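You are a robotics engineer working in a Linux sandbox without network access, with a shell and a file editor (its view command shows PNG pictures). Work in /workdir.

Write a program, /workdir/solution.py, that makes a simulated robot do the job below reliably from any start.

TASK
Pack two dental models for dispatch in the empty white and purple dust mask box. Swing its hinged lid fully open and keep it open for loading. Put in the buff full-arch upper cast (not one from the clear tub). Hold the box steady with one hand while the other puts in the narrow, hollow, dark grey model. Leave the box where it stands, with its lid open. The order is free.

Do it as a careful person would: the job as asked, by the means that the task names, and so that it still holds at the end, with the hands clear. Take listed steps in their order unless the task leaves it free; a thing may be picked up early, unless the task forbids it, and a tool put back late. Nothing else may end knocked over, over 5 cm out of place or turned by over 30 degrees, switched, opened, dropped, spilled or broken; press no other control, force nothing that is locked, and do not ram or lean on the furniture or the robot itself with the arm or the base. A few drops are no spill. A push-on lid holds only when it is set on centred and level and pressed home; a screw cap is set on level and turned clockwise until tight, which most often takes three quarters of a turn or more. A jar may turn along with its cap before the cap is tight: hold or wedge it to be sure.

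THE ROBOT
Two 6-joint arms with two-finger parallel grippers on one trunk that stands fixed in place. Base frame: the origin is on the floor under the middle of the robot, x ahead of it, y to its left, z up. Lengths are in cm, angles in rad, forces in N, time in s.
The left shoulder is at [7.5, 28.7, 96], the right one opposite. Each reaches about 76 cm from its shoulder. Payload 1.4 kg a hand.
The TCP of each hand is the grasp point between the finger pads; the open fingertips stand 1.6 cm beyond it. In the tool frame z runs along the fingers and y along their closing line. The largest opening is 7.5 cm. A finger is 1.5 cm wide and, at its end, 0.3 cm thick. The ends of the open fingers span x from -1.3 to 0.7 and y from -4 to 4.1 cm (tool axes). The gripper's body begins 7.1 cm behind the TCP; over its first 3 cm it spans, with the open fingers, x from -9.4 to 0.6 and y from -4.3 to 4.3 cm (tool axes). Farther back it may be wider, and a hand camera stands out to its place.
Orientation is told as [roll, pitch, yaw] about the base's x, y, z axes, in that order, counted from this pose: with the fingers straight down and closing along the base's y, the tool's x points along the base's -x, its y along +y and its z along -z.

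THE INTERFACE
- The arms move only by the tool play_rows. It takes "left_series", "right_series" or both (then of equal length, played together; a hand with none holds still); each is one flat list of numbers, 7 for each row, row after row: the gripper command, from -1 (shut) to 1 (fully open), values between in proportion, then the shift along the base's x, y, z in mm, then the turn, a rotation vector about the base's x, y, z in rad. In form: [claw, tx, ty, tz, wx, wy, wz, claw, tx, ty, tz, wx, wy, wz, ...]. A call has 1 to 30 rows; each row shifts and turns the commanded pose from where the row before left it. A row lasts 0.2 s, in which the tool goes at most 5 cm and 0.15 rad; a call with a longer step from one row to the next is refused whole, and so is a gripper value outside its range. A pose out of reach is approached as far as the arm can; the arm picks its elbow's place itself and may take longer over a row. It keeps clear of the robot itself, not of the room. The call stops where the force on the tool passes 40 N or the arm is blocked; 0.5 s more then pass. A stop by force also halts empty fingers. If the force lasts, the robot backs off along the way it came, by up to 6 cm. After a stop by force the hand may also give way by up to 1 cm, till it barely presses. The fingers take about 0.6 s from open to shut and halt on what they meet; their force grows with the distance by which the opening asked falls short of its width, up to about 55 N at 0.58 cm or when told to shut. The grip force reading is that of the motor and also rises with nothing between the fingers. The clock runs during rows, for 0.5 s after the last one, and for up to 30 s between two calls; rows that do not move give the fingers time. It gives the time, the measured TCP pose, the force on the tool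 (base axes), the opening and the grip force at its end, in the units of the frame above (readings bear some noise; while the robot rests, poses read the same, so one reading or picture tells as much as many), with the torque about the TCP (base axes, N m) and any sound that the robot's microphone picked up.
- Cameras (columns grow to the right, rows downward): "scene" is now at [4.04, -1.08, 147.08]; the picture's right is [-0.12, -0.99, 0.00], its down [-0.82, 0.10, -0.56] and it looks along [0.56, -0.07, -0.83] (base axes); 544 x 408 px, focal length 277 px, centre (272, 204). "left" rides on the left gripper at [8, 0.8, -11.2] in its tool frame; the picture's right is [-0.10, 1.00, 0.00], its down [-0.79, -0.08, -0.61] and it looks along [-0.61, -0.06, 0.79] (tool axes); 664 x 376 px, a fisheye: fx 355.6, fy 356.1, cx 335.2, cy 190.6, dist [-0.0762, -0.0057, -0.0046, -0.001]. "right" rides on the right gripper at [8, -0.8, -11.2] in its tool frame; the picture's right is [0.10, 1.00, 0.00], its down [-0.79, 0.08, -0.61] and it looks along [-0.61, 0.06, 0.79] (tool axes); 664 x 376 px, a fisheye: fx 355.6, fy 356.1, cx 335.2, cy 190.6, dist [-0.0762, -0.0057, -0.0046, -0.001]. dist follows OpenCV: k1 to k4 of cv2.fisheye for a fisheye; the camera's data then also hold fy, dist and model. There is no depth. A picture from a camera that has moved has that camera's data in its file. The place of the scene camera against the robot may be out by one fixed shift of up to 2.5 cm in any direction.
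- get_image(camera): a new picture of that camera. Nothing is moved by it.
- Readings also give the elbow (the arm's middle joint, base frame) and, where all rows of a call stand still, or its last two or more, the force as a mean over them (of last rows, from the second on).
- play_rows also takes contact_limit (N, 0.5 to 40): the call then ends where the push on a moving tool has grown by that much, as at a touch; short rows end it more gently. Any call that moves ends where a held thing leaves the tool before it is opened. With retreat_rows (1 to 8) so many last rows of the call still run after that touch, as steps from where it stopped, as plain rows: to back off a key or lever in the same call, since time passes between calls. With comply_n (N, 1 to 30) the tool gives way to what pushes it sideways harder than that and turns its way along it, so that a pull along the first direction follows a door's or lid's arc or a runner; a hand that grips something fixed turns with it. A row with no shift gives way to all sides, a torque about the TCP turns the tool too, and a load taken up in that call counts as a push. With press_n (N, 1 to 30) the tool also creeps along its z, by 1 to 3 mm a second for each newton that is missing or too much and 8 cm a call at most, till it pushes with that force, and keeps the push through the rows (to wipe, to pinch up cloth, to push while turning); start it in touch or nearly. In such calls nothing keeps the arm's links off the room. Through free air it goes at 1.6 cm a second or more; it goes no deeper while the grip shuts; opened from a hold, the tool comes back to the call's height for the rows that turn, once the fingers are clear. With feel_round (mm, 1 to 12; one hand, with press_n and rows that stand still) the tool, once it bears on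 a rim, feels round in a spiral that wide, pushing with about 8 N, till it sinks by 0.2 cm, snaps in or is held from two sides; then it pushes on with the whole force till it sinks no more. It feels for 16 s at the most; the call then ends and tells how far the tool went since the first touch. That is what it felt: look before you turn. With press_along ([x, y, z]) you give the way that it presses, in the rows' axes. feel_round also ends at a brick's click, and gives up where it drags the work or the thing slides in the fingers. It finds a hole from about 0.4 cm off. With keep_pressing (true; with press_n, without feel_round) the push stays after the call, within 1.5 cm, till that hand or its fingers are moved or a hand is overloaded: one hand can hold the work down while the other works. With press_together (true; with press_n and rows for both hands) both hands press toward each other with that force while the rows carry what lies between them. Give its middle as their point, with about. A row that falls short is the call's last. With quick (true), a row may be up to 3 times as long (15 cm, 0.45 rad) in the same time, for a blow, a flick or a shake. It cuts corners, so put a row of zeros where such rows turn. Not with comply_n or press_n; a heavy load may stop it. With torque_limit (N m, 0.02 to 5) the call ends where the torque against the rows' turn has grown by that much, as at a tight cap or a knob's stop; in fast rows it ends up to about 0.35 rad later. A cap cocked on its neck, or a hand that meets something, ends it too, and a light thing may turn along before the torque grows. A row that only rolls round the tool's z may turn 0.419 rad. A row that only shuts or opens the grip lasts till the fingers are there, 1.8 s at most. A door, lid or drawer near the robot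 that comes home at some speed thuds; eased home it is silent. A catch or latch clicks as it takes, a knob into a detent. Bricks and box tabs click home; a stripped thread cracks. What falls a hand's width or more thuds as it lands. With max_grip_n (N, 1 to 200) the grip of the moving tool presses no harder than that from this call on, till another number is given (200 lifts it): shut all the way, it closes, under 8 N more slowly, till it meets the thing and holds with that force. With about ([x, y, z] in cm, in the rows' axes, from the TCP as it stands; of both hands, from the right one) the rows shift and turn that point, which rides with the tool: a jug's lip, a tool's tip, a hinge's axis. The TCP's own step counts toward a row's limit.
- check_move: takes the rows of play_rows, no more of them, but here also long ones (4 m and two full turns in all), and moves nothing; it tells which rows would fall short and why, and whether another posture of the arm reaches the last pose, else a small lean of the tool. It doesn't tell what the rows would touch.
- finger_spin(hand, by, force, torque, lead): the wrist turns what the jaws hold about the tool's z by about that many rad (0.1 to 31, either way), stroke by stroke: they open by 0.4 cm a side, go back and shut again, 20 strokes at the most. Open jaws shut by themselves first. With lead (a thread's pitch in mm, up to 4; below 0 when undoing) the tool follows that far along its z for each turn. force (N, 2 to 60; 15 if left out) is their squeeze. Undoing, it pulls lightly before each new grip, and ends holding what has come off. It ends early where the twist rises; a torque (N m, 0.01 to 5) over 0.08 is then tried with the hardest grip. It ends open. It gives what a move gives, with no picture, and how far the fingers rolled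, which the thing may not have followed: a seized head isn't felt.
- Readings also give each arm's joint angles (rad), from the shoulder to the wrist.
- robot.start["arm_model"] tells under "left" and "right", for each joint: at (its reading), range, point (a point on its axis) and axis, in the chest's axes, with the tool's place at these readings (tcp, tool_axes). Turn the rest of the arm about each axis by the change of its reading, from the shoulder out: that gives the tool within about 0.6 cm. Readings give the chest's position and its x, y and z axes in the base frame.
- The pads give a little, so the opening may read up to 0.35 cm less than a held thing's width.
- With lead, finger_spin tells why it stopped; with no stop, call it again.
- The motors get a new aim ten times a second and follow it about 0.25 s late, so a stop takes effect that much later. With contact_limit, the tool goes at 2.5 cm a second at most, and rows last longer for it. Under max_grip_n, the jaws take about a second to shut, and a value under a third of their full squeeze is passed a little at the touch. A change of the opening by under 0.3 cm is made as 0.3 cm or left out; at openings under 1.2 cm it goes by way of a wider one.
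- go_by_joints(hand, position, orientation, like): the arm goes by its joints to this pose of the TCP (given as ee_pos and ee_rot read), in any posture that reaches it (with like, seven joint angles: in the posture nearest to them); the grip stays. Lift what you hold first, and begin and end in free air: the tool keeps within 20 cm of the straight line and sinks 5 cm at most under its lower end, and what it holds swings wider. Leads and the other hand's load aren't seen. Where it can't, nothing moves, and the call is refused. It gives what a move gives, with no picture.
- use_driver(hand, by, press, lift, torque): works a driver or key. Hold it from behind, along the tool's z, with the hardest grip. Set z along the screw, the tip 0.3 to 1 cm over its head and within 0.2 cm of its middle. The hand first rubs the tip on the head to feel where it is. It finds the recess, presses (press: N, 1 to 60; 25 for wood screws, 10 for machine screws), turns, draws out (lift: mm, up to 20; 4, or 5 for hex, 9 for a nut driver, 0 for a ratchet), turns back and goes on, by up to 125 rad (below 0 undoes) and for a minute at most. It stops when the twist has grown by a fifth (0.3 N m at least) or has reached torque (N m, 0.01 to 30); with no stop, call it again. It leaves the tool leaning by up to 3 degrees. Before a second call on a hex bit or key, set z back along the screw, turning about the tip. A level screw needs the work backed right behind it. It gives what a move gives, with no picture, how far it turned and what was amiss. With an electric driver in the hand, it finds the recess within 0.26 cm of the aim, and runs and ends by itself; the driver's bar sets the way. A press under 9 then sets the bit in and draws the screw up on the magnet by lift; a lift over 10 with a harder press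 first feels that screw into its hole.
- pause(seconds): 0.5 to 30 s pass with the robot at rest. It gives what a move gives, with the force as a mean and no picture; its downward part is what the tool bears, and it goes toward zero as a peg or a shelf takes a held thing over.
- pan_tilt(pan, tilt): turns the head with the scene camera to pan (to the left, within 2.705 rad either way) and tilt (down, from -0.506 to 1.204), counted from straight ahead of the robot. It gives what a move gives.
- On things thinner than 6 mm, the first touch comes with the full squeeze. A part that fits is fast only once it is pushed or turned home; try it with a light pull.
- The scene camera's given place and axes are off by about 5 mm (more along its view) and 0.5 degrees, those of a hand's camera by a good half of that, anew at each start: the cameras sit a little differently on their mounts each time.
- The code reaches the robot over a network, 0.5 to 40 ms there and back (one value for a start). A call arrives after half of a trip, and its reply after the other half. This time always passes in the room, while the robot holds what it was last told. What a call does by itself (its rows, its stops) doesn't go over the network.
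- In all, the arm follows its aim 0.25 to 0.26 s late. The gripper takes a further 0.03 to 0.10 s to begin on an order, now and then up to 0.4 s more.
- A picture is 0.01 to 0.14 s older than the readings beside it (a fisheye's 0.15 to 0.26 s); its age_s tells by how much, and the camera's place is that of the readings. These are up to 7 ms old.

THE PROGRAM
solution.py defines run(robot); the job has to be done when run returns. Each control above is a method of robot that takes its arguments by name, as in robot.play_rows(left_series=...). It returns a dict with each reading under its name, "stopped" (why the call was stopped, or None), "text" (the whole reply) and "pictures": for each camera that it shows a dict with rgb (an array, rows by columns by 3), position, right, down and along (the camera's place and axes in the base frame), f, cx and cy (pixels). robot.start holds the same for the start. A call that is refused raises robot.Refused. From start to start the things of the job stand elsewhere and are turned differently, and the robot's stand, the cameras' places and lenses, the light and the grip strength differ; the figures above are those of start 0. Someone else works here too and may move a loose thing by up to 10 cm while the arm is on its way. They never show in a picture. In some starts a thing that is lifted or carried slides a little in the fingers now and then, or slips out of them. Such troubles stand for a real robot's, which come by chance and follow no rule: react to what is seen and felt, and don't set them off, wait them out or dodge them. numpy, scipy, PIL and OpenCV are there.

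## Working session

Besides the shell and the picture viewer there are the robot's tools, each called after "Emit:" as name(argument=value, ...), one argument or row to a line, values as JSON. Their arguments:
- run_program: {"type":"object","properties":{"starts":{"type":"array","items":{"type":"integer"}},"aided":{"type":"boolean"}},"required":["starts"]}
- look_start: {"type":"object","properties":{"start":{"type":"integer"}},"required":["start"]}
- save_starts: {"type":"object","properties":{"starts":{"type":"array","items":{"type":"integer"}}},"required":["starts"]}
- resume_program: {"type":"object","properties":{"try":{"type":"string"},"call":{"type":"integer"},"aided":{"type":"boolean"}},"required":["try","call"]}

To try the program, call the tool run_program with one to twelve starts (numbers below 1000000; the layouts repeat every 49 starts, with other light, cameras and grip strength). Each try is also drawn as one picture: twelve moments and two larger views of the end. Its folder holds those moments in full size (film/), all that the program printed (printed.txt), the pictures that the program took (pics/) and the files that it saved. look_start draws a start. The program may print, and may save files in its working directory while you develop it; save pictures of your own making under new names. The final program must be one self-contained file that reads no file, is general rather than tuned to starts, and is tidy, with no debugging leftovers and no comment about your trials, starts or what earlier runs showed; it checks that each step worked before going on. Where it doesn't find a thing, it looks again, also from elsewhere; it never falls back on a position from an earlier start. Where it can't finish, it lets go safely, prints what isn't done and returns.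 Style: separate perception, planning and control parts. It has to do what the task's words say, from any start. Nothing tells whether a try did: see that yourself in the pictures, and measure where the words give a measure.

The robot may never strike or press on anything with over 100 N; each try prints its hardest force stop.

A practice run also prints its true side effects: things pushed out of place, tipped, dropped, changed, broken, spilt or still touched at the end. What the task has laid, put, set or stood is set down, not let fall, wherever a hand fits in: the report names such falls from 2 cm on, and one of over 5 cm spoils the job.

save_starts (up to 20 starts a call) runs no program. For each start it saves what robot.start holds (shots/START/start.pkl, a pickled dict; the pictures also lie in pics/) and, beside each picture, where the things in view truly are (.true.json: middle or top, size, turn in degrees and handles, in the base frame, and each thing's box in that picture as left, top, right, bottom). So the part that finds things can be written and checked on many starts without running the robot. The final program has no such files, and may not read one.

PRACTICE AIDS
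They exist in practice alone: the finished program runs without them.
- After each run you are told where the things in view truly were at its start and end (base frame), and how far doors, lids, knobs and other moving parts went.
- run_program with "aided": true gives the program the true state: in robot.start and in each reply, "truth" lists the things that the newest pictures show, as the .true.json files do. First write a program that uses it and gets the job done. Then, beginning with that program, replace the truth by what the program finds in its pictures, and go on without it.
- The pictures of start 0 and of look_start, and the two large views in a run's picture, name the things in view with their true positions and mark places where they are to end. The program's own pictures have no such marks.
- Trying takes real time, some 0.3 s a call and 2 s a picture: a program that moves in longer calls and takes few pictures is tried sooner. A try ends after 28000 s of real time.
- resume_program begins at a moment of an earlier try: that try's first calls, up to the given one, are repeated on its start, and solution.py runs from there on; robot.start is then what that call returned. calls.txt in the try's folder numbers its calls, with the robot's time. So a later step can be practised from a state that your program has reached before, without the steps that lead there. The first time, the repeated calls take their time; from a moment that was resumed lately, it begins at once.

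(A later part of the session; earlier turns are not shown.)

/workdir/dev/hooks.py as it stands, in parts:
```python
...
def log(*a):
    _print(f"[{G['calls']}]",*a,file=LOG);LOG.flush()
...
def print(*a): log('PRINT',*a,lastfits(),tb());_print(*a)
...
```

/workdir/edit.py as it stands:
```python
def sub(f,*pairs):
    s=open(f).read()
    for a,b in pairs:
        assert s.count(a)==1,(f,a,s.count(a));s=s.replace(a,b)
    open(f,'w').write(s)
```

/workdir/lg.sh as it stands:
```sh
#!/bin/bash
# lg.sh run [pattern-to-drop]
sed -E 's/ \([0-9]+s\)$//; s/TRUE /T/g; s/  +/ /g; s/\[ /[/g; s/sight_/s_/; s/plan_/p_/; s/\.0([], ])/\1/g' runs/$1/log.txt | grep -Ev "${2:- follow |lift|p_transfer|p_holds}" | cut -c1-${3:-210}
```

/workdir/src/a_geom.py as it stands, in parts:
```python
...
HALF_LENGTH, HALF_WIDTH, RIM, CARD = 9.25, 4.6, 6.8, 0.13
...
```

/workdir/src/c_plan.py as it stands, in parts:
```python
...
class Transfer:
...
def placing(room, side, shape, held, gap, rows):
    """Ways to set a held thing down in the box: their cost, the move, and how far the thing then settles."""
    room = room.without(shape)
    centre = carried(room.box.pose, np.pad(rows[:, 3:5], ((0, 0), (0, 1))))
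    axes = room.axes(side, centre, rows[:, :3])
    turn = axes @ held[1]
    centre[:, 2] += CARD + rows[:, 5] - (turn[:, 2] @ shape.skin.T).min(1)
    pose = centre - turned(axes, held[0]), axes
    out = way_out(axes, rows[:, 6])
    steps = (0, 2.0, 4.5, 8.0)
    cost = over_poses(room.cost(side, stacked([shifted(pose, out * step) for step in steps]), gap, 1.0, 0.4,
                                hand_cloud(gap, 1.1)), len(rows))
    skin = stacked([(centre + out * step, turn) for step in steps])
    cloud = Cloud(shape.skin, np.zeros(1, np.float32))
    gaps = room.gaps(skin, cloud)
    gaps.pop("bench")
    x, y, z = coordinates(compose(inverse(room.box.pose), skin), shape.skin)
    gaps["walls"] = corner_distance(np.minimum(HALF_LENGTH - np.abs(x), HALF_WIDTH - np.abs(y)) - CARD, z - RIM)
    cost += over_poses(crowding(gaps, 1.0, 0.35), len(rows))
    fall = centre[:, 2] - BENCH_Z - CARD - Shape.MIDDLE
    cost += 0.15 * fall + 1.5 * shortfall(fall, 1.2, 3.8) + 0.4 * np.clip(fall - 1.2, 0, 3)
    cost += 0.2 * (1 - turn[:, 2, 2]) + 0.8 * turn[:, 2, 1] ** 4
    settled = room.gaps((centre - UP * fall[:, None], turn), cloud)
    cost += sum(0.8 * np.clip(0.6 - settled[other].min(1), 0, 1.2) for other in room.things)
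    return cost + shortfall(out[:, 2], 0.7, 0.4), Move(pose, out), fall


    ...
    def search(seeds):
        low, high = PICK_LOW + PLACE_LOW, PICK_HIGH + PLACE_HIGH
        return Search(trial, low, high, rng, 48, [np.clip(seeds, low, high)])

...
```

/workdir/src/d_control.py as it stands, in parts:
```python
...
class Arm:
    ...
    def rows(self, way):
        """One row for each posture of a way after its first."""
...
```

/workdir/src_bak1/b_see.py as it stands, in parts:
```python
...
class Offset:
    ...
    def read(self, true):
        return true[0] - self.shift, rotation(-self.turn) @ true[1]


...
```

View /workdir/v/b.png

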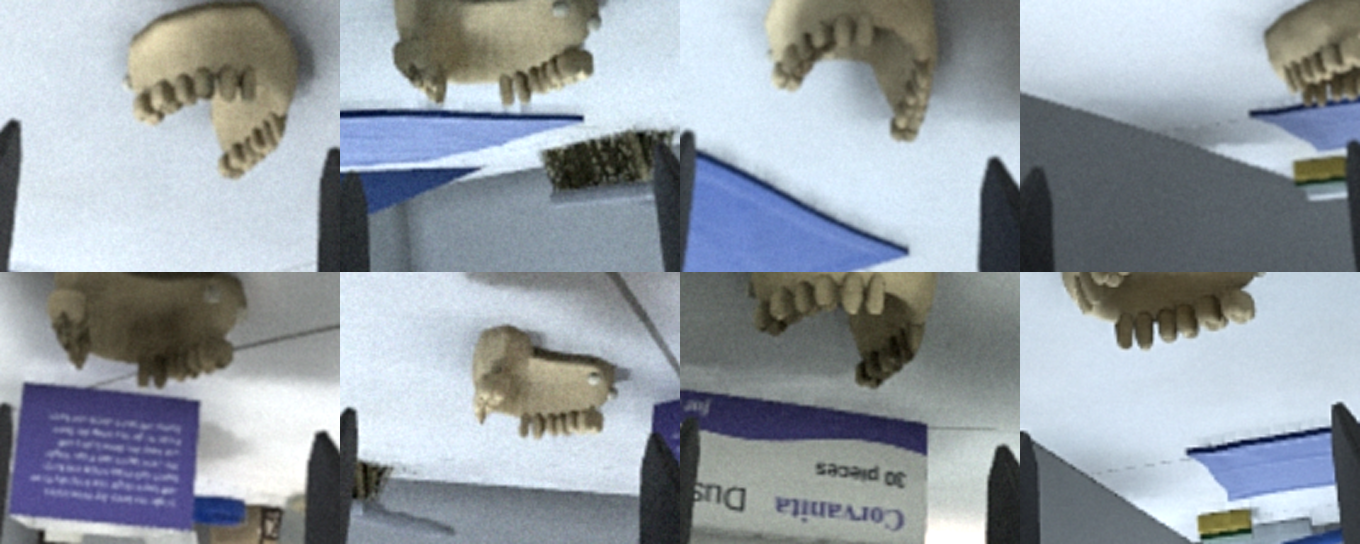

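```bash
cd /workdir && for r in 103 134; do grep -E "plan_(transfer|holds|roles)" runs/039_start$r/log.txt | sed -E 's/ \([0-9]+s\)$//; s/  +/ /g; s/plan_//; s/(dark|buff) //' | awk '{k=$1} {a[NR]=$0} END{for(i=1;i<=NR;i++) print a[i]}' | tail -26; echo; done
```

```text
[51] transfer l model 10.57 fall 4.2 at [6.3 0.1 5.7] -176 up0.4
[51] transfer l model 15.97 fall 3.7 at [5. 1.4 5.1] 169 up0.1
[51] transfer l model 3.26 fall 2.8 at [-0.9 0.7 4.2] -176 up0.3
[51] transfer l model 3.29 fall 2.8 at [-1.2 0.5 4.2] -177 up0.3
[51] transfer r model 0.55 fall 1.3 at [-3.4 1.1 2.8] 96 up0.9
[51] holds pinch 0.5 [-9. 1.] press 5.0 [-8. -2.] press 5.0 [-8. -6.]
[51] transfer r model 23.32 fall 3.5 at [-3.7 -2.1 4.9] -12 up-0.2
[51] transfer r model 66.76 fall 3.8 at [2.6 0. 5.2] 14 up0.7
[51] transfer r model 61.04 fall 4.6 at [ 3.6 -0.5 6. ] 18 up0.9
[51] transfer r model 31.55 fall 2.3 at [ 5.6 -0. 3.8] -9 up0.6
[51] roles model l 8.3 press 5.0
[51] transfer r cast 2.16 fall 2.6 at [2.5 0.6 4.1] -71 up0.9
[51] transfer l cast 9.04 fall 3.8 at [-3.5 -0.9 5.2] 178 up0.9
[51] roles cast r 2.2 
[53] transfer r cast 2.14 fall 2.6 at [2.5 0.6 4. ] -71 up0.9
[84] transfer l model 2.50 fall 2.5 at [-3.1 -0.1 3.9] -148 up0.4
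[84] holds pinch 0.0 [-3. -5.] pinch 0.3 [-9. 0.] press 5.0 [-8. -4.]
[84] transfer l model 16.75 fall 3.8 at [-5. 1.7 5.2] -171 up-0.3
[84] transfer l model 6.46 fall 3.8 at [6.6 0.1 5.2] -174 up0.4
[84] transfer r model 0.59 fall 1.3 at [-3.6 1.1 2.8] 96 up0.9
[84] holds pinch 0.7 [-9. 1.] press 5.0 [-8. -1.] press 5.0 [-5. -6.]
[84] transfer r model 23.90 fall 3.1 at [-4.3 -1.9 4.5] -10 up-0.2
[84] transfer r model 71.42 fall 5.0 at [ 2.2 -1. 6.4] 144 up0.8
[84] transfer r model 33.70 fall 5.5 at [-7.5 0.4 6.9] -38 up-0.2
[84] roles model l 6.7 pinch 0.3
[87] transfer l model 6.19 fall 3.8 at [6.6 0.1 5.2] -174 up0.4

[64] roles model r 6.0 pinch 3.1
[64] transfer r cast 3.77 fall 2.1 at [ 2.2 -2.2 3.6] 179 up-0.0
[64] transfer l cast 19.45 fall 4.4 at [ 3. -0.5 5.8] 12 up-0.2
[64] roles cast r 3.8 
[67] transfer r cast 6.37 fall 3.8 at [-1.1 0.9 5.2] 7 up0.8
[97] transfer l model 7.78 fall 3.9 at [-4.7 0.2 5.3] -12 up0.7
[97] holds pinch 0.0 [-4. -5.] pinch 0.5 [-9. 0.] press 5.0 [-8. -3.]
[97] transfer l model 14.29 fall 5.1 at [ 5.9 -0.5 6.5] -8 up0.6
[97] transfer l model 8.39 fall 3.9 at [5.9 0.1 5.3] -10 up0.6
[97] transfer r model 1.49 fall 2.2 at [-5.1 -0.8 3.6] -79 up0.7
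[97] holds press 5.1 [ 8. -4.] pinch 3.1 [-9. -2.] press 5.2 [-8. -1.]
[97] transfer r model 2.69 fall 2.5 at [-4.1 0.5 3.9] -111 up0.3
[97] transfer r model 85.13 fall 4.4 at [-4.6 -1. 5.8] -14 up0.2
[97] transfer r model 62.82 fall 5.3 at [ 2.4 -0.5 6.7] 158 up0.6
[97] transfer r model 28.12 fall 4.6 at [-5.7 -0.7 6. ] 1 up0.4
[97] roles model r 7.8 press 5.1
[100] transfer r model 2.50 fall 2.5 at [-4.1 0.4 3.9] -111 up0.3
[133] transfer l model 5.53 fall 3.8 at [-4.6 0.4 5.2] -2 up-0.5
[133] holds pinch 0.0 [-4. -5.] pinch 0.1 [-9. 1.] press 5.0 [-8. -3.]
[133] transfer l model 5.80 fall 3.8 at [6.1 0.3 5.2] -1 up-0.5
[133] transfer r model 2.14 fall 2.6 at [-5.1 -0.6 4. ] -69 up-0.6
[133] holds pinch 3.1 [ 9. -2.] press 5.1 [ 8. -4.] pinch 3.3 [-9. -2.]
[133] transfer r model 3.70 fall 2.8 at [-4.1 0.1 4.3] 107 up-1.0
[133] roles model l 5.8 pinch 0.0
[136] transfer l model 6.45 fall 3.8 at [ 5.9 -0.3 5.2] -6 up0.4
[142] transfer l model 6.57 fall 3.8 at [ 5.9 -0.3 5.2] -6 up0.4
```

```bash
cd /workdir && python - <<'EOF'
from edit import sub
sub('src/c_plan.py',("""    centre[:, 2] += CARD + rows[:, 5] - (turn[:, 2] @ shape.skin.T).min(1)
""","""    heights = turn[:, 2] @ shape.skin.T
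    centre[:, 2] += CARD + rows[:, 5] - heights.min(1)
"""),
("""    cost += 0.2 * (1 - turn[:, 2, 2]) + 0.8 * turn[:, 2, 1] ** 4
""","""    may_stay_propped = np.clip(np.ptp(heights, axis=1) + 0.6 - RIM, 0, 1) * turn[:, 2, 1] ** 2
    cost += 0.2 * (1 - turn[:, 2, 2]) + 0.5 * turn[:, 2, 1] ** 4 + 4 * may_stay_propped
"""))
EOF
./lg.sh 039_start115 'lift|p_holds|s_box|follow' 210 | awk -F'[][]' '$2>=95' | awk '/p_transfer/{l=$0;next} {if(l&&/s_closely/)print l; l=""; print}' | head -48
```

```text
[98] descend r [-0. 0.1 -0.1] [-0.2 -0.1 -0.3] [0.1 0.1 0.4] [0.2 0.1 -0. ] [-0.1 -0. 0. ] [-0.2 -0.1 -0.4]
[102] set_gap r gap 0 F 4.5
[103] shots 26 27 T[59.5, -0.2, 75.8] -4 t0 T[41.4, 13.5, 75.4] 75 t0
[104] s_in_box #28 r False T[59.5, -0.2, 75.8] -4 t0 T[61.6, 0.1] 37 t0 lid 109.9 <194 0.72 l110>
[106] s_in_box #29 r True [59.2 0.5 75.3] -5 up1 T[59.5, -0.2, 75.8] -4 t0 T[61.6, 0.1] 37 t0 lid 109.9 <126 0.69 l109>
[108] survey #30 box 61.1 0.7 38 lid 110 T[61.6, 0.1] 37 t0 lid 109.9 <216 0.79 l112> <190 0.61 l103> d[40.8 13.8 75.3] 79 up1 b[59.1 0.6 75.3] -5 up1 | T[59.5, -0.2, 75.8] -4 t0 T[41.4, 13.5, 75.4] 75 t0
[108] p_roles dark model l 10.4 press 5.0
[111] s_thing #31 l True [38.9 13.5 75.3] 77 up1 T[41.4, 13.5, 75.4] 75 t0
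[111] p_transfer l dark model 5.36 fall 3.7 at [2.9 -0.4 5.1] 11 up0.8
[114] s_closely #32 l True [39. 14.9 74.8] 74 up1 T[41.4, 13.5, 75.4] 75 t0
[119] descend l [-0. 0.1 -0. ] [-0.1 0. -0.1] [0.2 -0.3 0.1] [0.1 -0. 0.1] [-0.2 0. -0. ]
[122] set_gap l gap 0 F 3.3
[123] shots 33 34 T[59.5, -0.2, 75.8] -4 t0 T[41.5, 13.4, 75.4] 76 t0
[123] PRINT Setback: the fingers did not shut well on the dark model T[61.6, 0.1] 37 t0 lid 109.9
[127] survey #35 box 61.1 0.7 38 lid 110 T[61.6, 0.1] 37 t0 lid 109.9 <217 0.80 l112> <191 0.62 l104> d[40.8 13.4 75.3] 79 up1 b[59.1 0.7 75.3] -5 up1 | T[59.5, -0.2, 75.8] -4 t0 T[41.5, 13.4, 75.4] 76 t0
[127] p_roles dark model l 10.5 press 5.0
[130] s_thing #36 l True [38.8 13.5 75.3] 79 up1 T[41.5, 13.4, 75.4] 76 t0
[130] p_transfer l dark model 5.37 fall 3.7 at [2.7 -0.3 5.1] 11 up0.8
[133] s_closely #37 l True [39.1 14.8 74.8] 76 up1 T[41.5, 13.4, 75.4] 76 t0
[138] descend l [-0.1 -0.1 -0. ] [0.2 -0.1 0.1] [-0.2 0.1 -0.1] [-0.1 0. -0. ] [-0.1 -0.1 0. ]
[141] set_gap l gap 0 F 10.0
[142] shots 38 39 T[59.5, -0.2, 75.8] -4 t0 T[41.5, 13.4, 75.4] 76 t0
[142] PRINT Setback: the fingers did not shut well on the dark model T[61.6, 0.1] 37 t0 lid 109.9
[146] survey #40 box 61.1 0.7 38 lid 110 T[61.6, 0.1] 37 t0 lid 109.9 <217 0.80 l112> <190 0.63 l104> d[41. 13.6 75.3] 81 up1 b[59.1 0.6 75.3] -5 up1 | T[59.5, -0.2, 75.8] -4 t0 T[41.5, 13.4, 75.4] 76 t0
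[146] p_roles dark model l 10.4 press 5.0
[149] s_thing #41 l True [39.3 13.4 75.3] 80 up1 T[41.5, 13.4, 75.4] 76 t0
[149] p_transfer l dark model 5.32 fall 3.7 at [3.1 -0.3 5.1] 11 up0.8
[152] s_closely #42 l True [39.4 14.8 74.9] 78 up1 T[41.5, 13.4, 75.4] 76 t0
[157] descend l [-0. -0. 0.1] [0. 0.1 -0.1] [-0.2 0.1 -0. ] [0.1 -0. 0. ] [0.2 -0.1 0. ]
[160] set_gap l gap 0 F 13.4
[161] shots 43 44 T[59.5, -0.2, 75.8] -4 t0 T[41.6, 13.3, 75.4] 79 t0
[161] PRINT Setback: the fingers did not shut well on the dark model T[61.6, 0.1] 37 t0 lid 109.9
[165] survey #45 box 61.1 0.7 38 lid 110 T[61.6, 0.1] 37 t0 lid 109.9 <212 0.78 l112> <184 0.60 l104> d[41.1 13.5 75.3] 85 up1 b[59.1 0.6 75.3] -5 up1 | T[59.5, -0.2, 75.8] -4 t0 T[41.6, 13.3, 75.4] 79 t0
[165] p_roles dark model l 10.5 press 5.0
[168] s_thing #46 l True [38.9 13.4 75.3] 81 up1 T[41.6, 13.3, 75.4] 79 t0
[168] p_transfer l dark model 5.46 fall 3.7 at [3. -0.3 5.2] 11 up0.8
[171] s_closely #47 l True [39.3 14.8 74.8] 78 up1 T[41.6, 13.3, 75.4] 79 t0
[176] descend l [-0.1 0. -0. ] [-0.2 0.1 -0.1] [0.1 -0. 0. ] [0. -0.1 -0.1] [0.1 -0. 0.1]
[179] set_gap l gap 0 F 41.6
[180] shots 48 49 T[59.5, -0.2, 75.8] -4 t0 T[41.7, 13.2, 75.4] 80 t0
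[180] PRINT Setback: the fingers did not shut well on the dark model T[61.6, 0.1] 37 t0 lid 109.9
[184] survey #50 box 61.1 0.7 38 lid 110 T[61.6, 0.1] 37 t0 lid 109.9 <217 0.80 l111> <189 0.62 l104> d[41.3 13.5 75.3] 87 up1 b[59.1 0.6 75.3] -5 up1 | T[59.5, -0.2, 75.8] -4 t0 T[41.7, 13.2, 75.4] 80 t0
[184] p_roles dark model r 10.2 press 5.2
[187] s_thing #51 r True [41.6 14.2 75.3] 81 up1 T[41.7, 13.2, 75.4] 80 t0
[187] p_transfer r dark model 4.42 fall 2.4 at [3.2 -0.7 3.8] -34 up-0.1
[191] s_closely #52 r True [40.4 14. 75.4] 81 up1 T[41.7, 13.2, 75.4] 80 t0
[196] descend r [0. -0. -0.1] [-0. 0.2 0.3] [-0.1 -0.3 -0.1] [0. 0. -0.3] [0.1 0.3 0.3]
[199] set_gap r gap 3.08 F 15.8
```

```bash
cd /workdir && ./lg.sh 039_start115 'xxx' 300 | grep -E "calibrate|s_box|lid_angle" | head -14; cat t_snap.py | head -5; python t_snap.py v/b.png 039_start115 2 3 4 5 31 32; grep -n "class Bias" -A62 src/b_see.py
```

```text
[12] calibrate box 61.1 0.6 39 lid 0 T[61.5, 0.2] 39 t0 lid -0 L[-1.9 -0.5 1.5 -1.9 -4. -2.3] R[0.5 2.1 -3.3 3.7 2. 1.2] H[0.8 0.29 -0.22] <338 0.91 l-0> <325 0.93 l0> b[44.3 -8.8 75.3] 36 up1 d[40.9 13.6 75.3] 81 up1.0
[15] s_box #5 l box 61.1 0.6 39 lid 0 T[61.5, 0.2] 39 t0 lid -0 [-0.5 -2.1 3.7 -2.5 -1.4 -1.7] d[-0.72 -0.52 -0.05] <150 0.97 l-0>
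[17] s_box #6 r box 61.1 0.6 39 lid 0 T[61.5, 0.2] 39 t0 lid -0 [1. 1.8 -3.4 3.9 2.6 1.9] d[-0.04 0.3 0.2 ] <140 0.81 l0>
[34] lid_angle 48
[35] s_box #9 r box 61.5 0.3 37 lid 47 T[61.8, -0.1] 37 t0 lid 46.9 [0.6 1.5 -2.4 3.7 1.8 1.8] d[-0.39 -0.14 0.03] <210 0.78 l48> <204 0.76 l47>
[46] lid_angle 108
[47] s_box #12 l box 61.2 0.5 37 lid 108 T[61.8, 0] 37 t0 lid 110 [-0.3 -2.2 4.6 -4.2 -3.1 0.6] d[-0.51 -0.51 -0.79] <233 0.76 l108> <228 0.74 l108>
[92] s_box #25 r box 61.2 0.6 38 lid 110 T[61.8, 0] 37 t0 lid 109.9 [0.8 1.9 -3. 3.5 1.9 1. ] d[-0.02 0.13 -0.08] <186 0.72 l110>
[204] s_box #55 l box 61.1 0.7 38 lid 110 T[61.6, 0.1] 37 t0 lid 109.9 [0.8 -3.1 5.1 -4.8 -0.2 1.8] d[-0.8 -0.68 0.55] <84 0.70 l109>
[234] s_box #61 l box 61.1 0.7 38 lid 110 T[61.6, 0.1] 37 t0 lid 109.9 [0.4 -3.1 5.2 -4.9 -1. 1. ] d[-0.25 -0.42 0.26] <40 0.65 l110>
[283] s_box #72 r box 61.1 0.7 38 lid 110 T[61.6, 0.1] 37 t0 lid 109.9 [0.6 2. -3.1 3.9 1.9 1.1] d[-0.11 -0.06 -0.1 ] <103 0.82 l110>
[317] s_box #80 r box 61.3 0.6 38 lid 110 T[61.8, 0] 37 t0 lid 107.8 [0.8 1.6 -3.6 4.1 2.2 1.5] d[0.06 0.13 0.49] <229 0.82 l107>
[326] s_box #81 l box 61.3 0.6 37 lid 110 T[61.8, 0] 37 t0 lid 107.8 [0.1 -2.7 5.5 -5. -1. 0.7] d[-0.03 -0.02 -0.42] <116 0.78 l107>
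from lib import *
# usage: t_snap.py out run nums...
out,run=sys.argv[1:3];ims=[]
for n in sys.argv[3:]:
    f=glob.glob(f'runs/{run}/snap{int(n):02d}_*.pkl')[0]
19:class Bias:
20-    """How far an arm's joints truly stand from their readings: overall, and round the posture last measured.
21-
22-    Before any measurement the biases may be large, but only such as leave the fingertips near their reading.
23-    """
24-    MOUNT_PLAY = np.diag([0.12] * 3 + [0.005] * 3) ** 2
25-
26-    def __init__(self, side):
27-        self.side = side
28-        spots = np.array([(x, -JOINT_SIGN[side] * y, z) for x in (25, 45) for y in (10, 30) for z in (80, 100)], float)
29-        slopes = np.array([jacobian(side, joints)[:3] for joints in posture(side, (spots, np.array([FINGERS_DOWN] * 8)))])
30-        self.covariance = np.linalg.inv(np.eye(6) / 0.06 ** 2 + (transposed(slopes) @ slopes).mean(0) / 0.35 ** 2)
31-        self.local_play = 0.04 * self.covariance + np.eye(6) * 0.005 ** 2
32-        self.overall = self.local = np.zeros(6)
33-
34-    @staticmethod
35-    def _offset(read, true):
36-        return Offset(true[0] - read[0], turn_between(read[1], true[1]))
37-
38-    def offset(self, view):
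39-        return self._offset(view.tool, pose_at(self.side, view.joints + self.local))
40-
41-    def expect(self, view):
42-        """The tool's offset in a view by the overall bias, and its covariance."""
43-        slope = jacobian(self.side, view.joints + self.overall)
44-        return (self._offset(view.tool, pose_at(self.side, view.joints + self.overall)),
45-                slope @ (self.covariance + self.local_play) @ slope.T + self.MOUNT_PLAY)
46-
47-    def take_in(self, view, sighting):
48-        """A Kalman step, from a sighting that was fitted with expect as its prior."""
49-        expected, doubt = self.expect(view)
50-        gain = np.linalg.solve(doubt, jacobian(self.side, view.joints + self.overall)).T
51-        surprise = gain @ np.concatenate([sighting.offset.shift - expected.shift, sighting.offset.turn - expected.turn])
52-        self.local = self.overall + (self.covariance + self.local_play) @ surprise
53-        self.overall = self.overall + self.covariance @ surprise
54-        self.covariance = self.covariance - self.covariance @ gain @ (doubt - sighting.doubt) @ gain.T @ self.covariance
55-
56-
57-class View:
58-    """One picture with its camera. A hand's camera also knows the tool's pose and joints as read, and its gap.
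59-
60-    own marks the pixels that the robot itself covers; arms are balls round those that may be in the way.
61-    """
62-
63-    def __init__(self, picture, arms=(), tool=None, joints=None, gap=FULL_GAP, mount=np.zeros(3)):
64-        self.pose = (np.asarray(picture["position"], float) + (0 if tool is None else tool[1] @ mount),
65-                     np.stack([unit(picture[k]) for k in ("right", "down", "along")], 1))
66-        self.focal = np.array([picture["f"], picture.get("fy", picture["f"])], float)
67-        self.bend = np.asarray(picture["dist"], float) if picture.get("model") == "fisheye" else None
68-        self.centre = np.array([picture["cx"], picture["cy"]], float) - 0.5
69-        self.tool, self.joints, self.gap = tool, joints, gap
70-        self.rgb = np.asarray(picture["rgb"])
71-        self.shape = self.rgb.shape[:2]
72-        self.own = self._own_hand() if tool is not None else np.zeros(self.shape, bool)
73-        for centres, radii in arms:
74-            self.own |= self._behind(centres, radii)
75-        self._measure_colours()
76-
77-    def _measure_colours(self):
78-        """Lightness, redness and blueness as logarithms against the bright, plain surroundings."""
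79-        smooth = cv2.GaussianBlur(self.rgb.astype(np.float32), (0, 0), 0.7 if self.bend is None else 1.0)
80-        logs = np.log(smooth + 6)
81-        value = smooth.mean(2)
```

View /workdir/v/b.png

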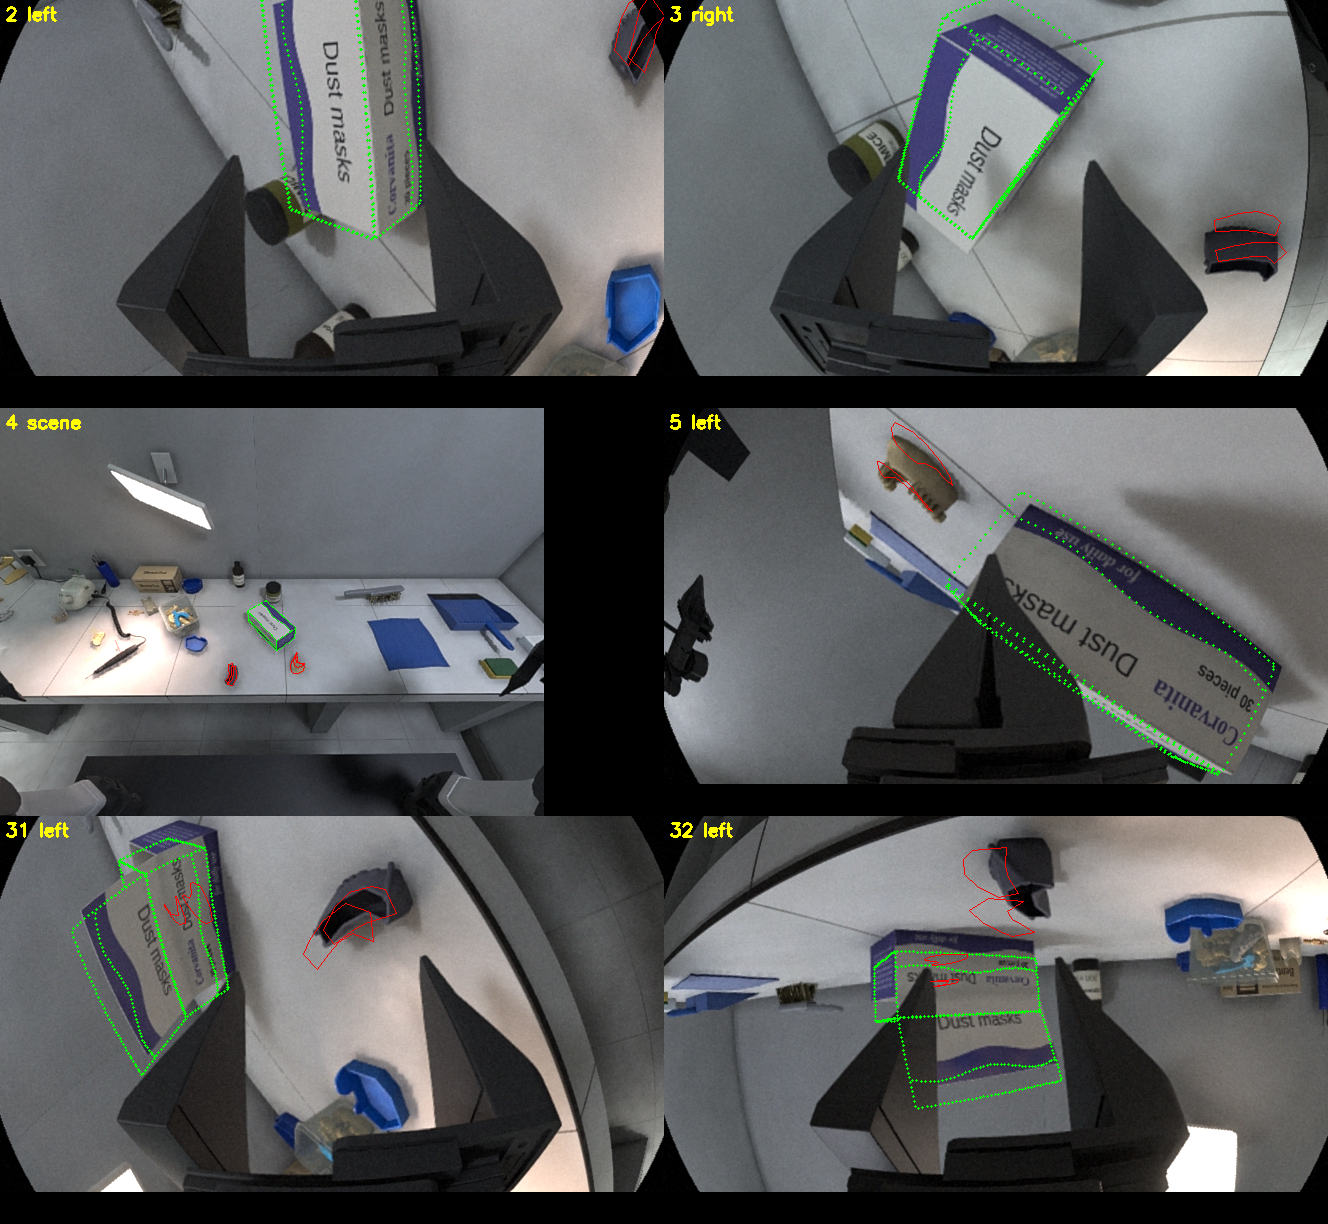

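```bash
cd /workdir && cat > t_calstat.py <<'EOF'
import glob,re,sys,numpy as np
N=lambda s:np.array([float(x) for x in re.findall(r'-?\d+\.?\d*',s)])
for f in sorted(sum((glob.glob(f'runs/{p}*/log.txt') for p in sys.argv[1:]),[])):
    T=open(f).read();m=re.search(r'calibrate box (\S+) (\S+).*?TRUE \[(.*?)\].*? L\[(.*?)\] R\[(.*?)\]',T)
    if not m: continue
    e=np.array([float(m[1]),float(m[2])])-N(m[3]);o=[]
    for h,k in(('l',4),('r',5)):
        B=[N(x) for x in re.findall(r'sight_box #\d+ '+h+r' box.*?lid \S+ \[(.*?)\] d',T)]
        o.append(np.abs(np.mean(B[-2:],0)-N(m[k])).max() if B else 0)
    E=[(h,np.linalg.norm(N(a)[:2]-N(b)[:2]-e)) for h,a,b in re.findall(r'sight_thing #\d+ (\w) True \[(.*?)\].*?TRUE \[(.*?)\]',T)]
    C=[(h,np.linalg.norm(N(a)-N(b)-[*e,-.1])) for h,a,b in re.findall(r'sight_closely #\d+ (\w) True \[(.*?)\].*?TRUE \[(.*?)\]',T)]
    mx=lambda E,h:max([v for k,v in E if k==h],default=0)
    print(f"{f[6:8]}/{f.split('start')[1][:-8]:>3} box {np.linalg.norm(e):.1f} dB {o[0]:.1f} {o[1]:.1f} th {mx(E,'l'):.1f} {mx(E,'r'):.1f} cl {mx(C,'l'):.1f} {mx(C,'r'):.1f}")
EOF
python t_calstat.py 029 030 039 | paste - - ; sed -n '/^class Sighting/,/^def lid_angle/p' src/b_see.py
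```

```text
29/108 box 0.0 dB 0.9 1.5 th 0.4 0.0 cl 0.5 0.0	29/ 61 box 0.4 dB 2.1 0.5 th 0.7 0.8 cl 0.5 0.1
29/ 62 box 0.3 dB 1.8 2.3 th 0.5 0.8 cl 0.3 0.4	29/ 63 box 0.2 dB 0.6 2.0 th 0.1 0.9 cl 0.3 0.7
29/ 77 box 0.5 dB 0.6 0.7 th 1.1 0.0 cl 0.6 0.0	29/ 78 box 0.1 dB 1.4 1.6 th 1.8 0.4 cl 0.9 0.7
29/ 79 box 0.6 dB 0.8 1.3 th 1.3 0.0 cl 0.8 0.0	29/ 80 box 0.2 dB 1.4 0.9 th 0.3 0.5 cl 0.2 0.5
29/ 81 box 0.9 dB 1.1 1.6 th 1.0 0.3 cl 0.3 0.9	29/ 82 box 0.3 dB 2.0 1.5 th 0.8 3.8 cl 0.8 0.0
29/ 83 box 0.4 dB 1.4 0.6 th 0.5 0.6 cl 0.5 0.5	29/ 99 box 0.3 dB 0.7 0.6 th 1.1 0.2 cl 0.6 0.3
30/108 box 0.1 dB 0.7 1.2 th 0.4 0.0 cl 0.5 0.0	30/109 box 0.6 dB 1.6 1.3 th 0.9 0.4 cl 0.9 0.7
30/110 box 0.2 dB 1.6 2.2 th 0.0 0.9 cl 0.0 0.7	30/ 49 box 0.3 dB 1.2 0.8 th 1.1 0.5 cl 1.6 0.6
30/ 68 box 0.3 dB 0.6 1.1 th 1.1 0.4 cl 0.4 0.3	30/ 71 box 0.1 dB 0.7 1.1 th 0.0 0.0 cl 0.0 0.0
30/ 73 box 0.3 dB 0.8 1.2 th 0.3 0.4 cl 0.6 0.2	30/ 84 box 0.5 dB 0.6 0.2 th 0.8 0.2 cl 0.4 0.4
30/ 85 box 0.2 dB 0.9 0.8 th 0.0 0.4 cl 0.0 0.7	30/ 86 box 0.6 dB 0.8 1.0 th 0.9 1.1 cl 0.7 0.5
30/ 87 box 0.4 dB 0.9 0.8 th 0.8 0.0 cl 0.8 0.0	30/ 88 box 0.2 dB 0.9 0.5 th 0.5 0.3 cl 0.2 0.4
39/103 box 0.1 dB 0.5 1.2 th 0.4 2.1 cl 0.5 1.1	39/115 box 0.6 dB 3.8 0.3 th 2.3 0.8 cl 2.3 1.0
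39/117 box 0.2 dB 1.9 0.4 th 1.3 0.0 cl 1.0 0.0	39/122 box 0.3 dB 0.6 1.5 th 0.1 0.4 cl 0.7 0.4
39/134 box 0.4 dB 0.6 1.4 th 0.8 1.1 cl 0.3 0.8	39/158 box 0.9 dB 1.3 1.6 th 1.5 0.5 cl 1.9 1.0
39/159 box 0.2 dB 0.3 0.5 th 0.0 0.7 cl 0.0 0.8	39/ 49 box 0.3 dB 1.7 1.6 th 0.2 0.3 cl 0.9 0.7
39/ 59 box 0.2 dB 0.8 1.8 th 0.4 1.8 cl 0.5 0.6	39/ 71 box 0.2 dB 0.6 1.1 th 0.9 0.0 cl 0.7 0.0
class Sighting:
    """The box as one camera saw it, that camera's offset with its covariance, and how well the picture bore it out."""
    box: Box
    offset: Offset
    doubt: np.ndarray
    support: float
    share: float

    def borne_out(self, share):
        return self.share >= share and self.support >= 50 * share


class BoxFitter:
    """Lays the box's edges onto a picture. The state is x, y, yaw, lid, offset shift, offset turn."""

    def __init__(self, view):
        self.view = view
        self.edges = box_edges(0.45 if view.tool is not None else 0.6)
        blocked = view.own | ndimage.binary_dilation(view.dark, iterations=2 if view.tool is None else 4)
        self.layers = np.dstack([view.light, 1.5 * view.red, 1.5 * view.blue, view.purple])
        self.free = (~blocked).astype(np.float32)

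    @staticmethod
    def _join(box, offset):
        return np.concatenate([[box.x, box.y, box.yaw, box.lid], offset.shift, offset.turn])

    @staticmethod
    def _split(state):
        return Box(*state[:4]), Offset(state[4:7], state[7:])

    def _locate(self, state):
        """The edge points in the box's frame, the camera in that frame, and the points' pixels."""
        box, offset = self._split(state)
        camera = compose(inverse(box.pose), self.view.camera(offset))
        points, ahead, on_lid = self.edges
        both = np.stack([points, ahead])
        both[:, on_lid] = carried(lid_pose(box.lid), both[:, on_lid])
        return both[0], camera, self.view.pixels(both, camera)

    def _profiles(self, state, span):
        """For each edge point in sight: how its pixel moves with the state, and the contrast across it."""
        view = self.view
        points, camera, (pixels, ahead) = self._locate(state)
        tangent = unit(ahead - pixels)
        normal = np.stack([-tangent[:, 1], tangent[:, 0]], 1)
        aside = 1.0 if view.tool is None else 1.8
        probes = np.stack([pixels, pixels - aside * normal, pixels + aside * normal])
        reach, face, purple = box_surface(camera[0], view.rays(probes, camera), state[3])
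        distance = np.linalg.norm(points - camera[0], axis=1)
        ink = purple[2].astype(float) - purple[1]
        seen = (reach[0] > distance - 0.35) & ((face[1] != face[2]) | (ink != 0))
        seen &= view.sample(self.free, pixels) > (0.5 if span < 8 else -1)
        seen &= (np.abs(pixels - view.centre) < view.centre + span / 2).all(1)
        moves = np.stack([((self._locate(state + 1e-3 * step)[2][0] - pixels) * normal).sum(1) * 1e3
                          for step in np.eye(len(state))], 1)[seen]
        across = np.arange(-span - 1, span + 2)
        along = np.array([-1.0, 0, 1]) * (1 if view.tool is None else 2.5)
        grid = (pixels[seen, None, None] + across[:, None, None] * normal[seen, None, None]
                + along[:, None] * tangent[seen, None, None])
        colours = view.sample(self.layers, grid).mean(2)
        free = view.sample(self.free, grid).min(2) > 0.99
        free = free[:, 2:] & free[:, :-2]
        change = colours[:, 2:] - colours[:, :-2]
        plain = np.linalg.norm(change[..., :3], axis=-1)
        inked = np.maximum(change[..., 3] * ink[seen, None], 0)
        faint = 0.06 if view.tool is None else 0.03
        plain, inked = plain ** 2 / (plain ** 2 + faint ** 2), inked / (inked + 0.12)
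        is_ink = (ink[seen] != 0)[:, None]
        response = np.where(is_ink, 0.35 * plain + 1.25 * inked, 0.8 * plain * (np.abs(change[..., 3]) < 0.15))
        steep = np.where(is_ink, np.abs(change[..., 3]), 0) + np.linalg.norm(change[..., :3], axis=-1)
        return moves, response * free, steep * free, free, is_ink[:, 0], pixels[seen]

    def _search(self, state, prior, whiten, span, scale, rng):
        """A wide search over small motions of all the edges at once."""
        moves, response, _, free, _, _ = self._profiles(state, span)
        if len(moves) < 10:
            return state
        response = np.where(free, response, 0.2)
        rows = np.arange(len(moves))
        steps = scale * rng.normal(size=(3000, len(state))) @ np.linalg.inv(whiten).T
        steps[0] = 0
        for blur in (span / 7, span / 11, span / 18, span / 30):
            table = ndimage.maximum_filter1d(response, 1 + 2 * int(blur / 2), axis=1)
            table = np.pad(ndimage.gaussian_filter1d(table, max(blur / 2, 0.7), axis=1), ((0, 0), (1, 1)), constant_values=0.1)
            for _ in range(2):
                columns = np.clip(np.round(steps @ moves.T).astype(int) + span + 1, 0, 2 * span + 2)
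                score = table[rows, columns].sum(1) - 0.8 * (((state + steps - prior) @ whiten.T) ** 2).sum(1)
                best = steps[np.argsort(-score)[:60]]
                picks = rng.integers(0, len(best), (3, 700))
                steps = np.vstack([best, best[picks[0]] + 0.55 * (best[picks[1]] - best[picks[2]])])
        return state + best[0]

    def _polish(self, state, prior, whiten, span):
        """One weighted least-squares step onto the nearest strong edges."""
        moves, response, steep, free, is_ink, _ = self._profiles(state, span)
        information = whiten.T @ whiten
        if len(moves) < 10:
            return state, information, 0.0, 0.0
        across = np.arange(-span, span + 1)
        rows = np.arange(len(moves))
        peak = np.argmax(response * np.sqrt(steep) * np.exp(-(across / span) ** 2), 1).clip(1, 2 * span - 1)
        before, at, after = (steep[rows, peak + k] for k in (-1, 0, 1))
        shift = across[peak] + np.clip((after - before) / np.maximum(2 * (2 * at - before - after), 1e-6), -0.5, 0.5)
        strength = response[rows, peak] * (free[rows, peak - 1] & free[rows, peak + 1])
        step = np.zeros(len(state))
        for width in (span, span / 2, span / 3, span / 3):
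            weight = 0.15 * strength ** 2 / (1 + ((shift - moves @ step) / width) ** 2) ** 2
            total = information + moves.T @ (moves * weight[:, None])
            step = np.linalg.solve(total, moves.T @ (weight * shift) + information @ (prior - state))
        agreeing = strength * (np.abs(shift - moves @ step) < 1.3)
        return state + step, total, agreeing.sum(), agreeing.sum() / np.where(is_ink, 1.3, 0.7).sum()

    def fit(self, box, spread, offset, doubt=1e-8 * np.eye(6), tries=2):
        """The best sighting near a guess: a box with the spreads of its place, yaw and lid, an offset with its covariance."""
        prior = self._join(box, offset)
        whiten = np.linalg.inv(np.linalg.cholesky(block_diag(np.diag(np.square([spread[0], *spread])), doubt)))
        rng = np.random.default_rng(0)
        spans = (56, 24, 10) if self.view.tool is not None else (10,)
        best = None
        for attempt in range(tries + 1):
            state = prior
            for span in spans if attempt else spans[-1:]:
                state = self._search(state, prior, whiten, span, 1.2 * span / spans[0], rng)
            for span in (5, 4, 3, 3):
                state, information, support, share = self._polish(state, prior, whiten, span)
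            merit = support * share - ((whiten @ (state - prior)) ** 2).sum()
            if best is None or merit > best[0]:
                best = merit, Sighting(*self._split(state), np.linalg.inv(information)[4:, 4:], support, share)
        return best[1]

    def evidence(self, box, offset):
        """How much of the box's edges stands out in the picture, less a share for all that should."""
        _, response, _, free, _, pixels = self._profiles(self._join(box, offset), 4)
        gain = response[:, 3:6].max(1) - 0.5 * response[:, [0, 1, 7, 8]].mean(1) - 0.3
        overlap = np.exp(-((pixels[:, None] - pixels) ** 2).sum(-1) / 6).sum(1)
        return float((gain / overlap)[free[:, 4]].sum())


def ink_match(view, box, offset, span):
    """Slide the box's purple print over the picture: how well it matches at best, and the box there."""
    camera = view.camera(offset)
    middle = np.round(view.pixels(box.middle + 2 * UP, camera)).astype(int)
    half = int(16 * view.focal[0] / np.linalg.norm(box.middle - camera[0]))
    steps = np.arange(-half, half + 1)
    grid = np.stack(np.meshgrid(steps, steps), -1) + middle
    local = compose(inverse(box.pose), camera)
    _, face, purple = box_surface(local[0], view.rays(grid, local), box.lid)
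    ink = cv2.GaussianBlur(purple.astype(np.float32), (0, 0), 1.2)
    near = cv2.dilate((face > 0).astype(np.float32), np.ones((13, 13), np.uint8))
    steps = np.arange(-half - span, half + span + 1)
    seen = view.sample(cv2.GaussianBlur(view.purple, (0, 0), 0.9), np.stack(np.meshgrid(steps, steps), -1) + middle)
    match = 2 * cv2.matchTemplate(seen, ink, cv2.TM_CCORR)
    match /= cv2.matchTemplate(seen ** 2, near, cv2.TM_CCORR) + (ink ** 2).sum() + 5
    _, score, _, corner = cv2.minMaxLoc(match)
    height = box.middle[2] + 2
    shift = view.on_level(middle + np.array(corner) - span, height, camera) - view.on_level(middle, height, camera)
    return score, replace(box, x=box.x + shift[0], y=box.y + shift[1])


def search_box(view, offset, lids, yaws=np.arange(0, 2 * np.pi, np.pi / 18)):
    """Look for the box all over a picture of the head camera, with its lid near one of the given angles."""
    camera = view.camera(offset)
    mass = cv2.GaussianBlur(ndimage.minimum_filter(view.purple * (view.light > -1.9), 2) ** 2, (0, 0), 7)
    rows, columns = np.indices(view.shape)
    spots = view.on_level(np.stack([columns, rows], -1), BENCH_Z + RIM / 2, camera)
    mass[np.hypot(spots[..., 0] - 55, spots[..., 1]) > 45] = 0
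    x, y, _ = spots[np.unravel_index(np.argmax(mass), mass.shape)]
    guesses = [ink_match(view, Box(x, y, yaw, lid), offset, 36) for yaw in yaws for lid in lids]
    guesses = sorted(guesses, key=lambda guess: -guess[0])[:6]
    fitter = BoxFitter(view)
    found = []
    for _, guess in guesses:
        guess = ink_match(view, guess, offset, 6)[1]
        sighting = fitter.fit(guess, (0.8, 0.1, 0.25 if len(lids) > 1 else 0.02), offset, tries=1)
        found.append((ink_match(view, sighting.box, offset, 1)[0] + sighting.share, sighting))
    merit, sighting = max(found, key=lambda pair: pair[0])
    return sighting if merit > 0.9 else None


LID_GUESSES = np.linspace(0, LID_STOP, 12)


def track_box(view, offset, box):
    """Find the box again in a picture of the head camera, with its lid at any angle."""
    fitter = BoxFitter(view)

    def ink(sighting):
        return ink_match(view, sighting.box, offset, 1)[0]

    sightings = [fitter.fit(replace(box, lid=lid), (0.7, 0.08, 0.08), offset, tries=1) for lid in LID_GUESSES]
    best = max(sightings, key=lambda s: fitter.evidence(s.box, offset) + 30 * ink(s) + 0.035 * s.support * s.share)
    return best if best.share > 0.55 and ink(best) > 0.5 else None


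def lid_angle(view, prior, overview, head_offset, box):
```

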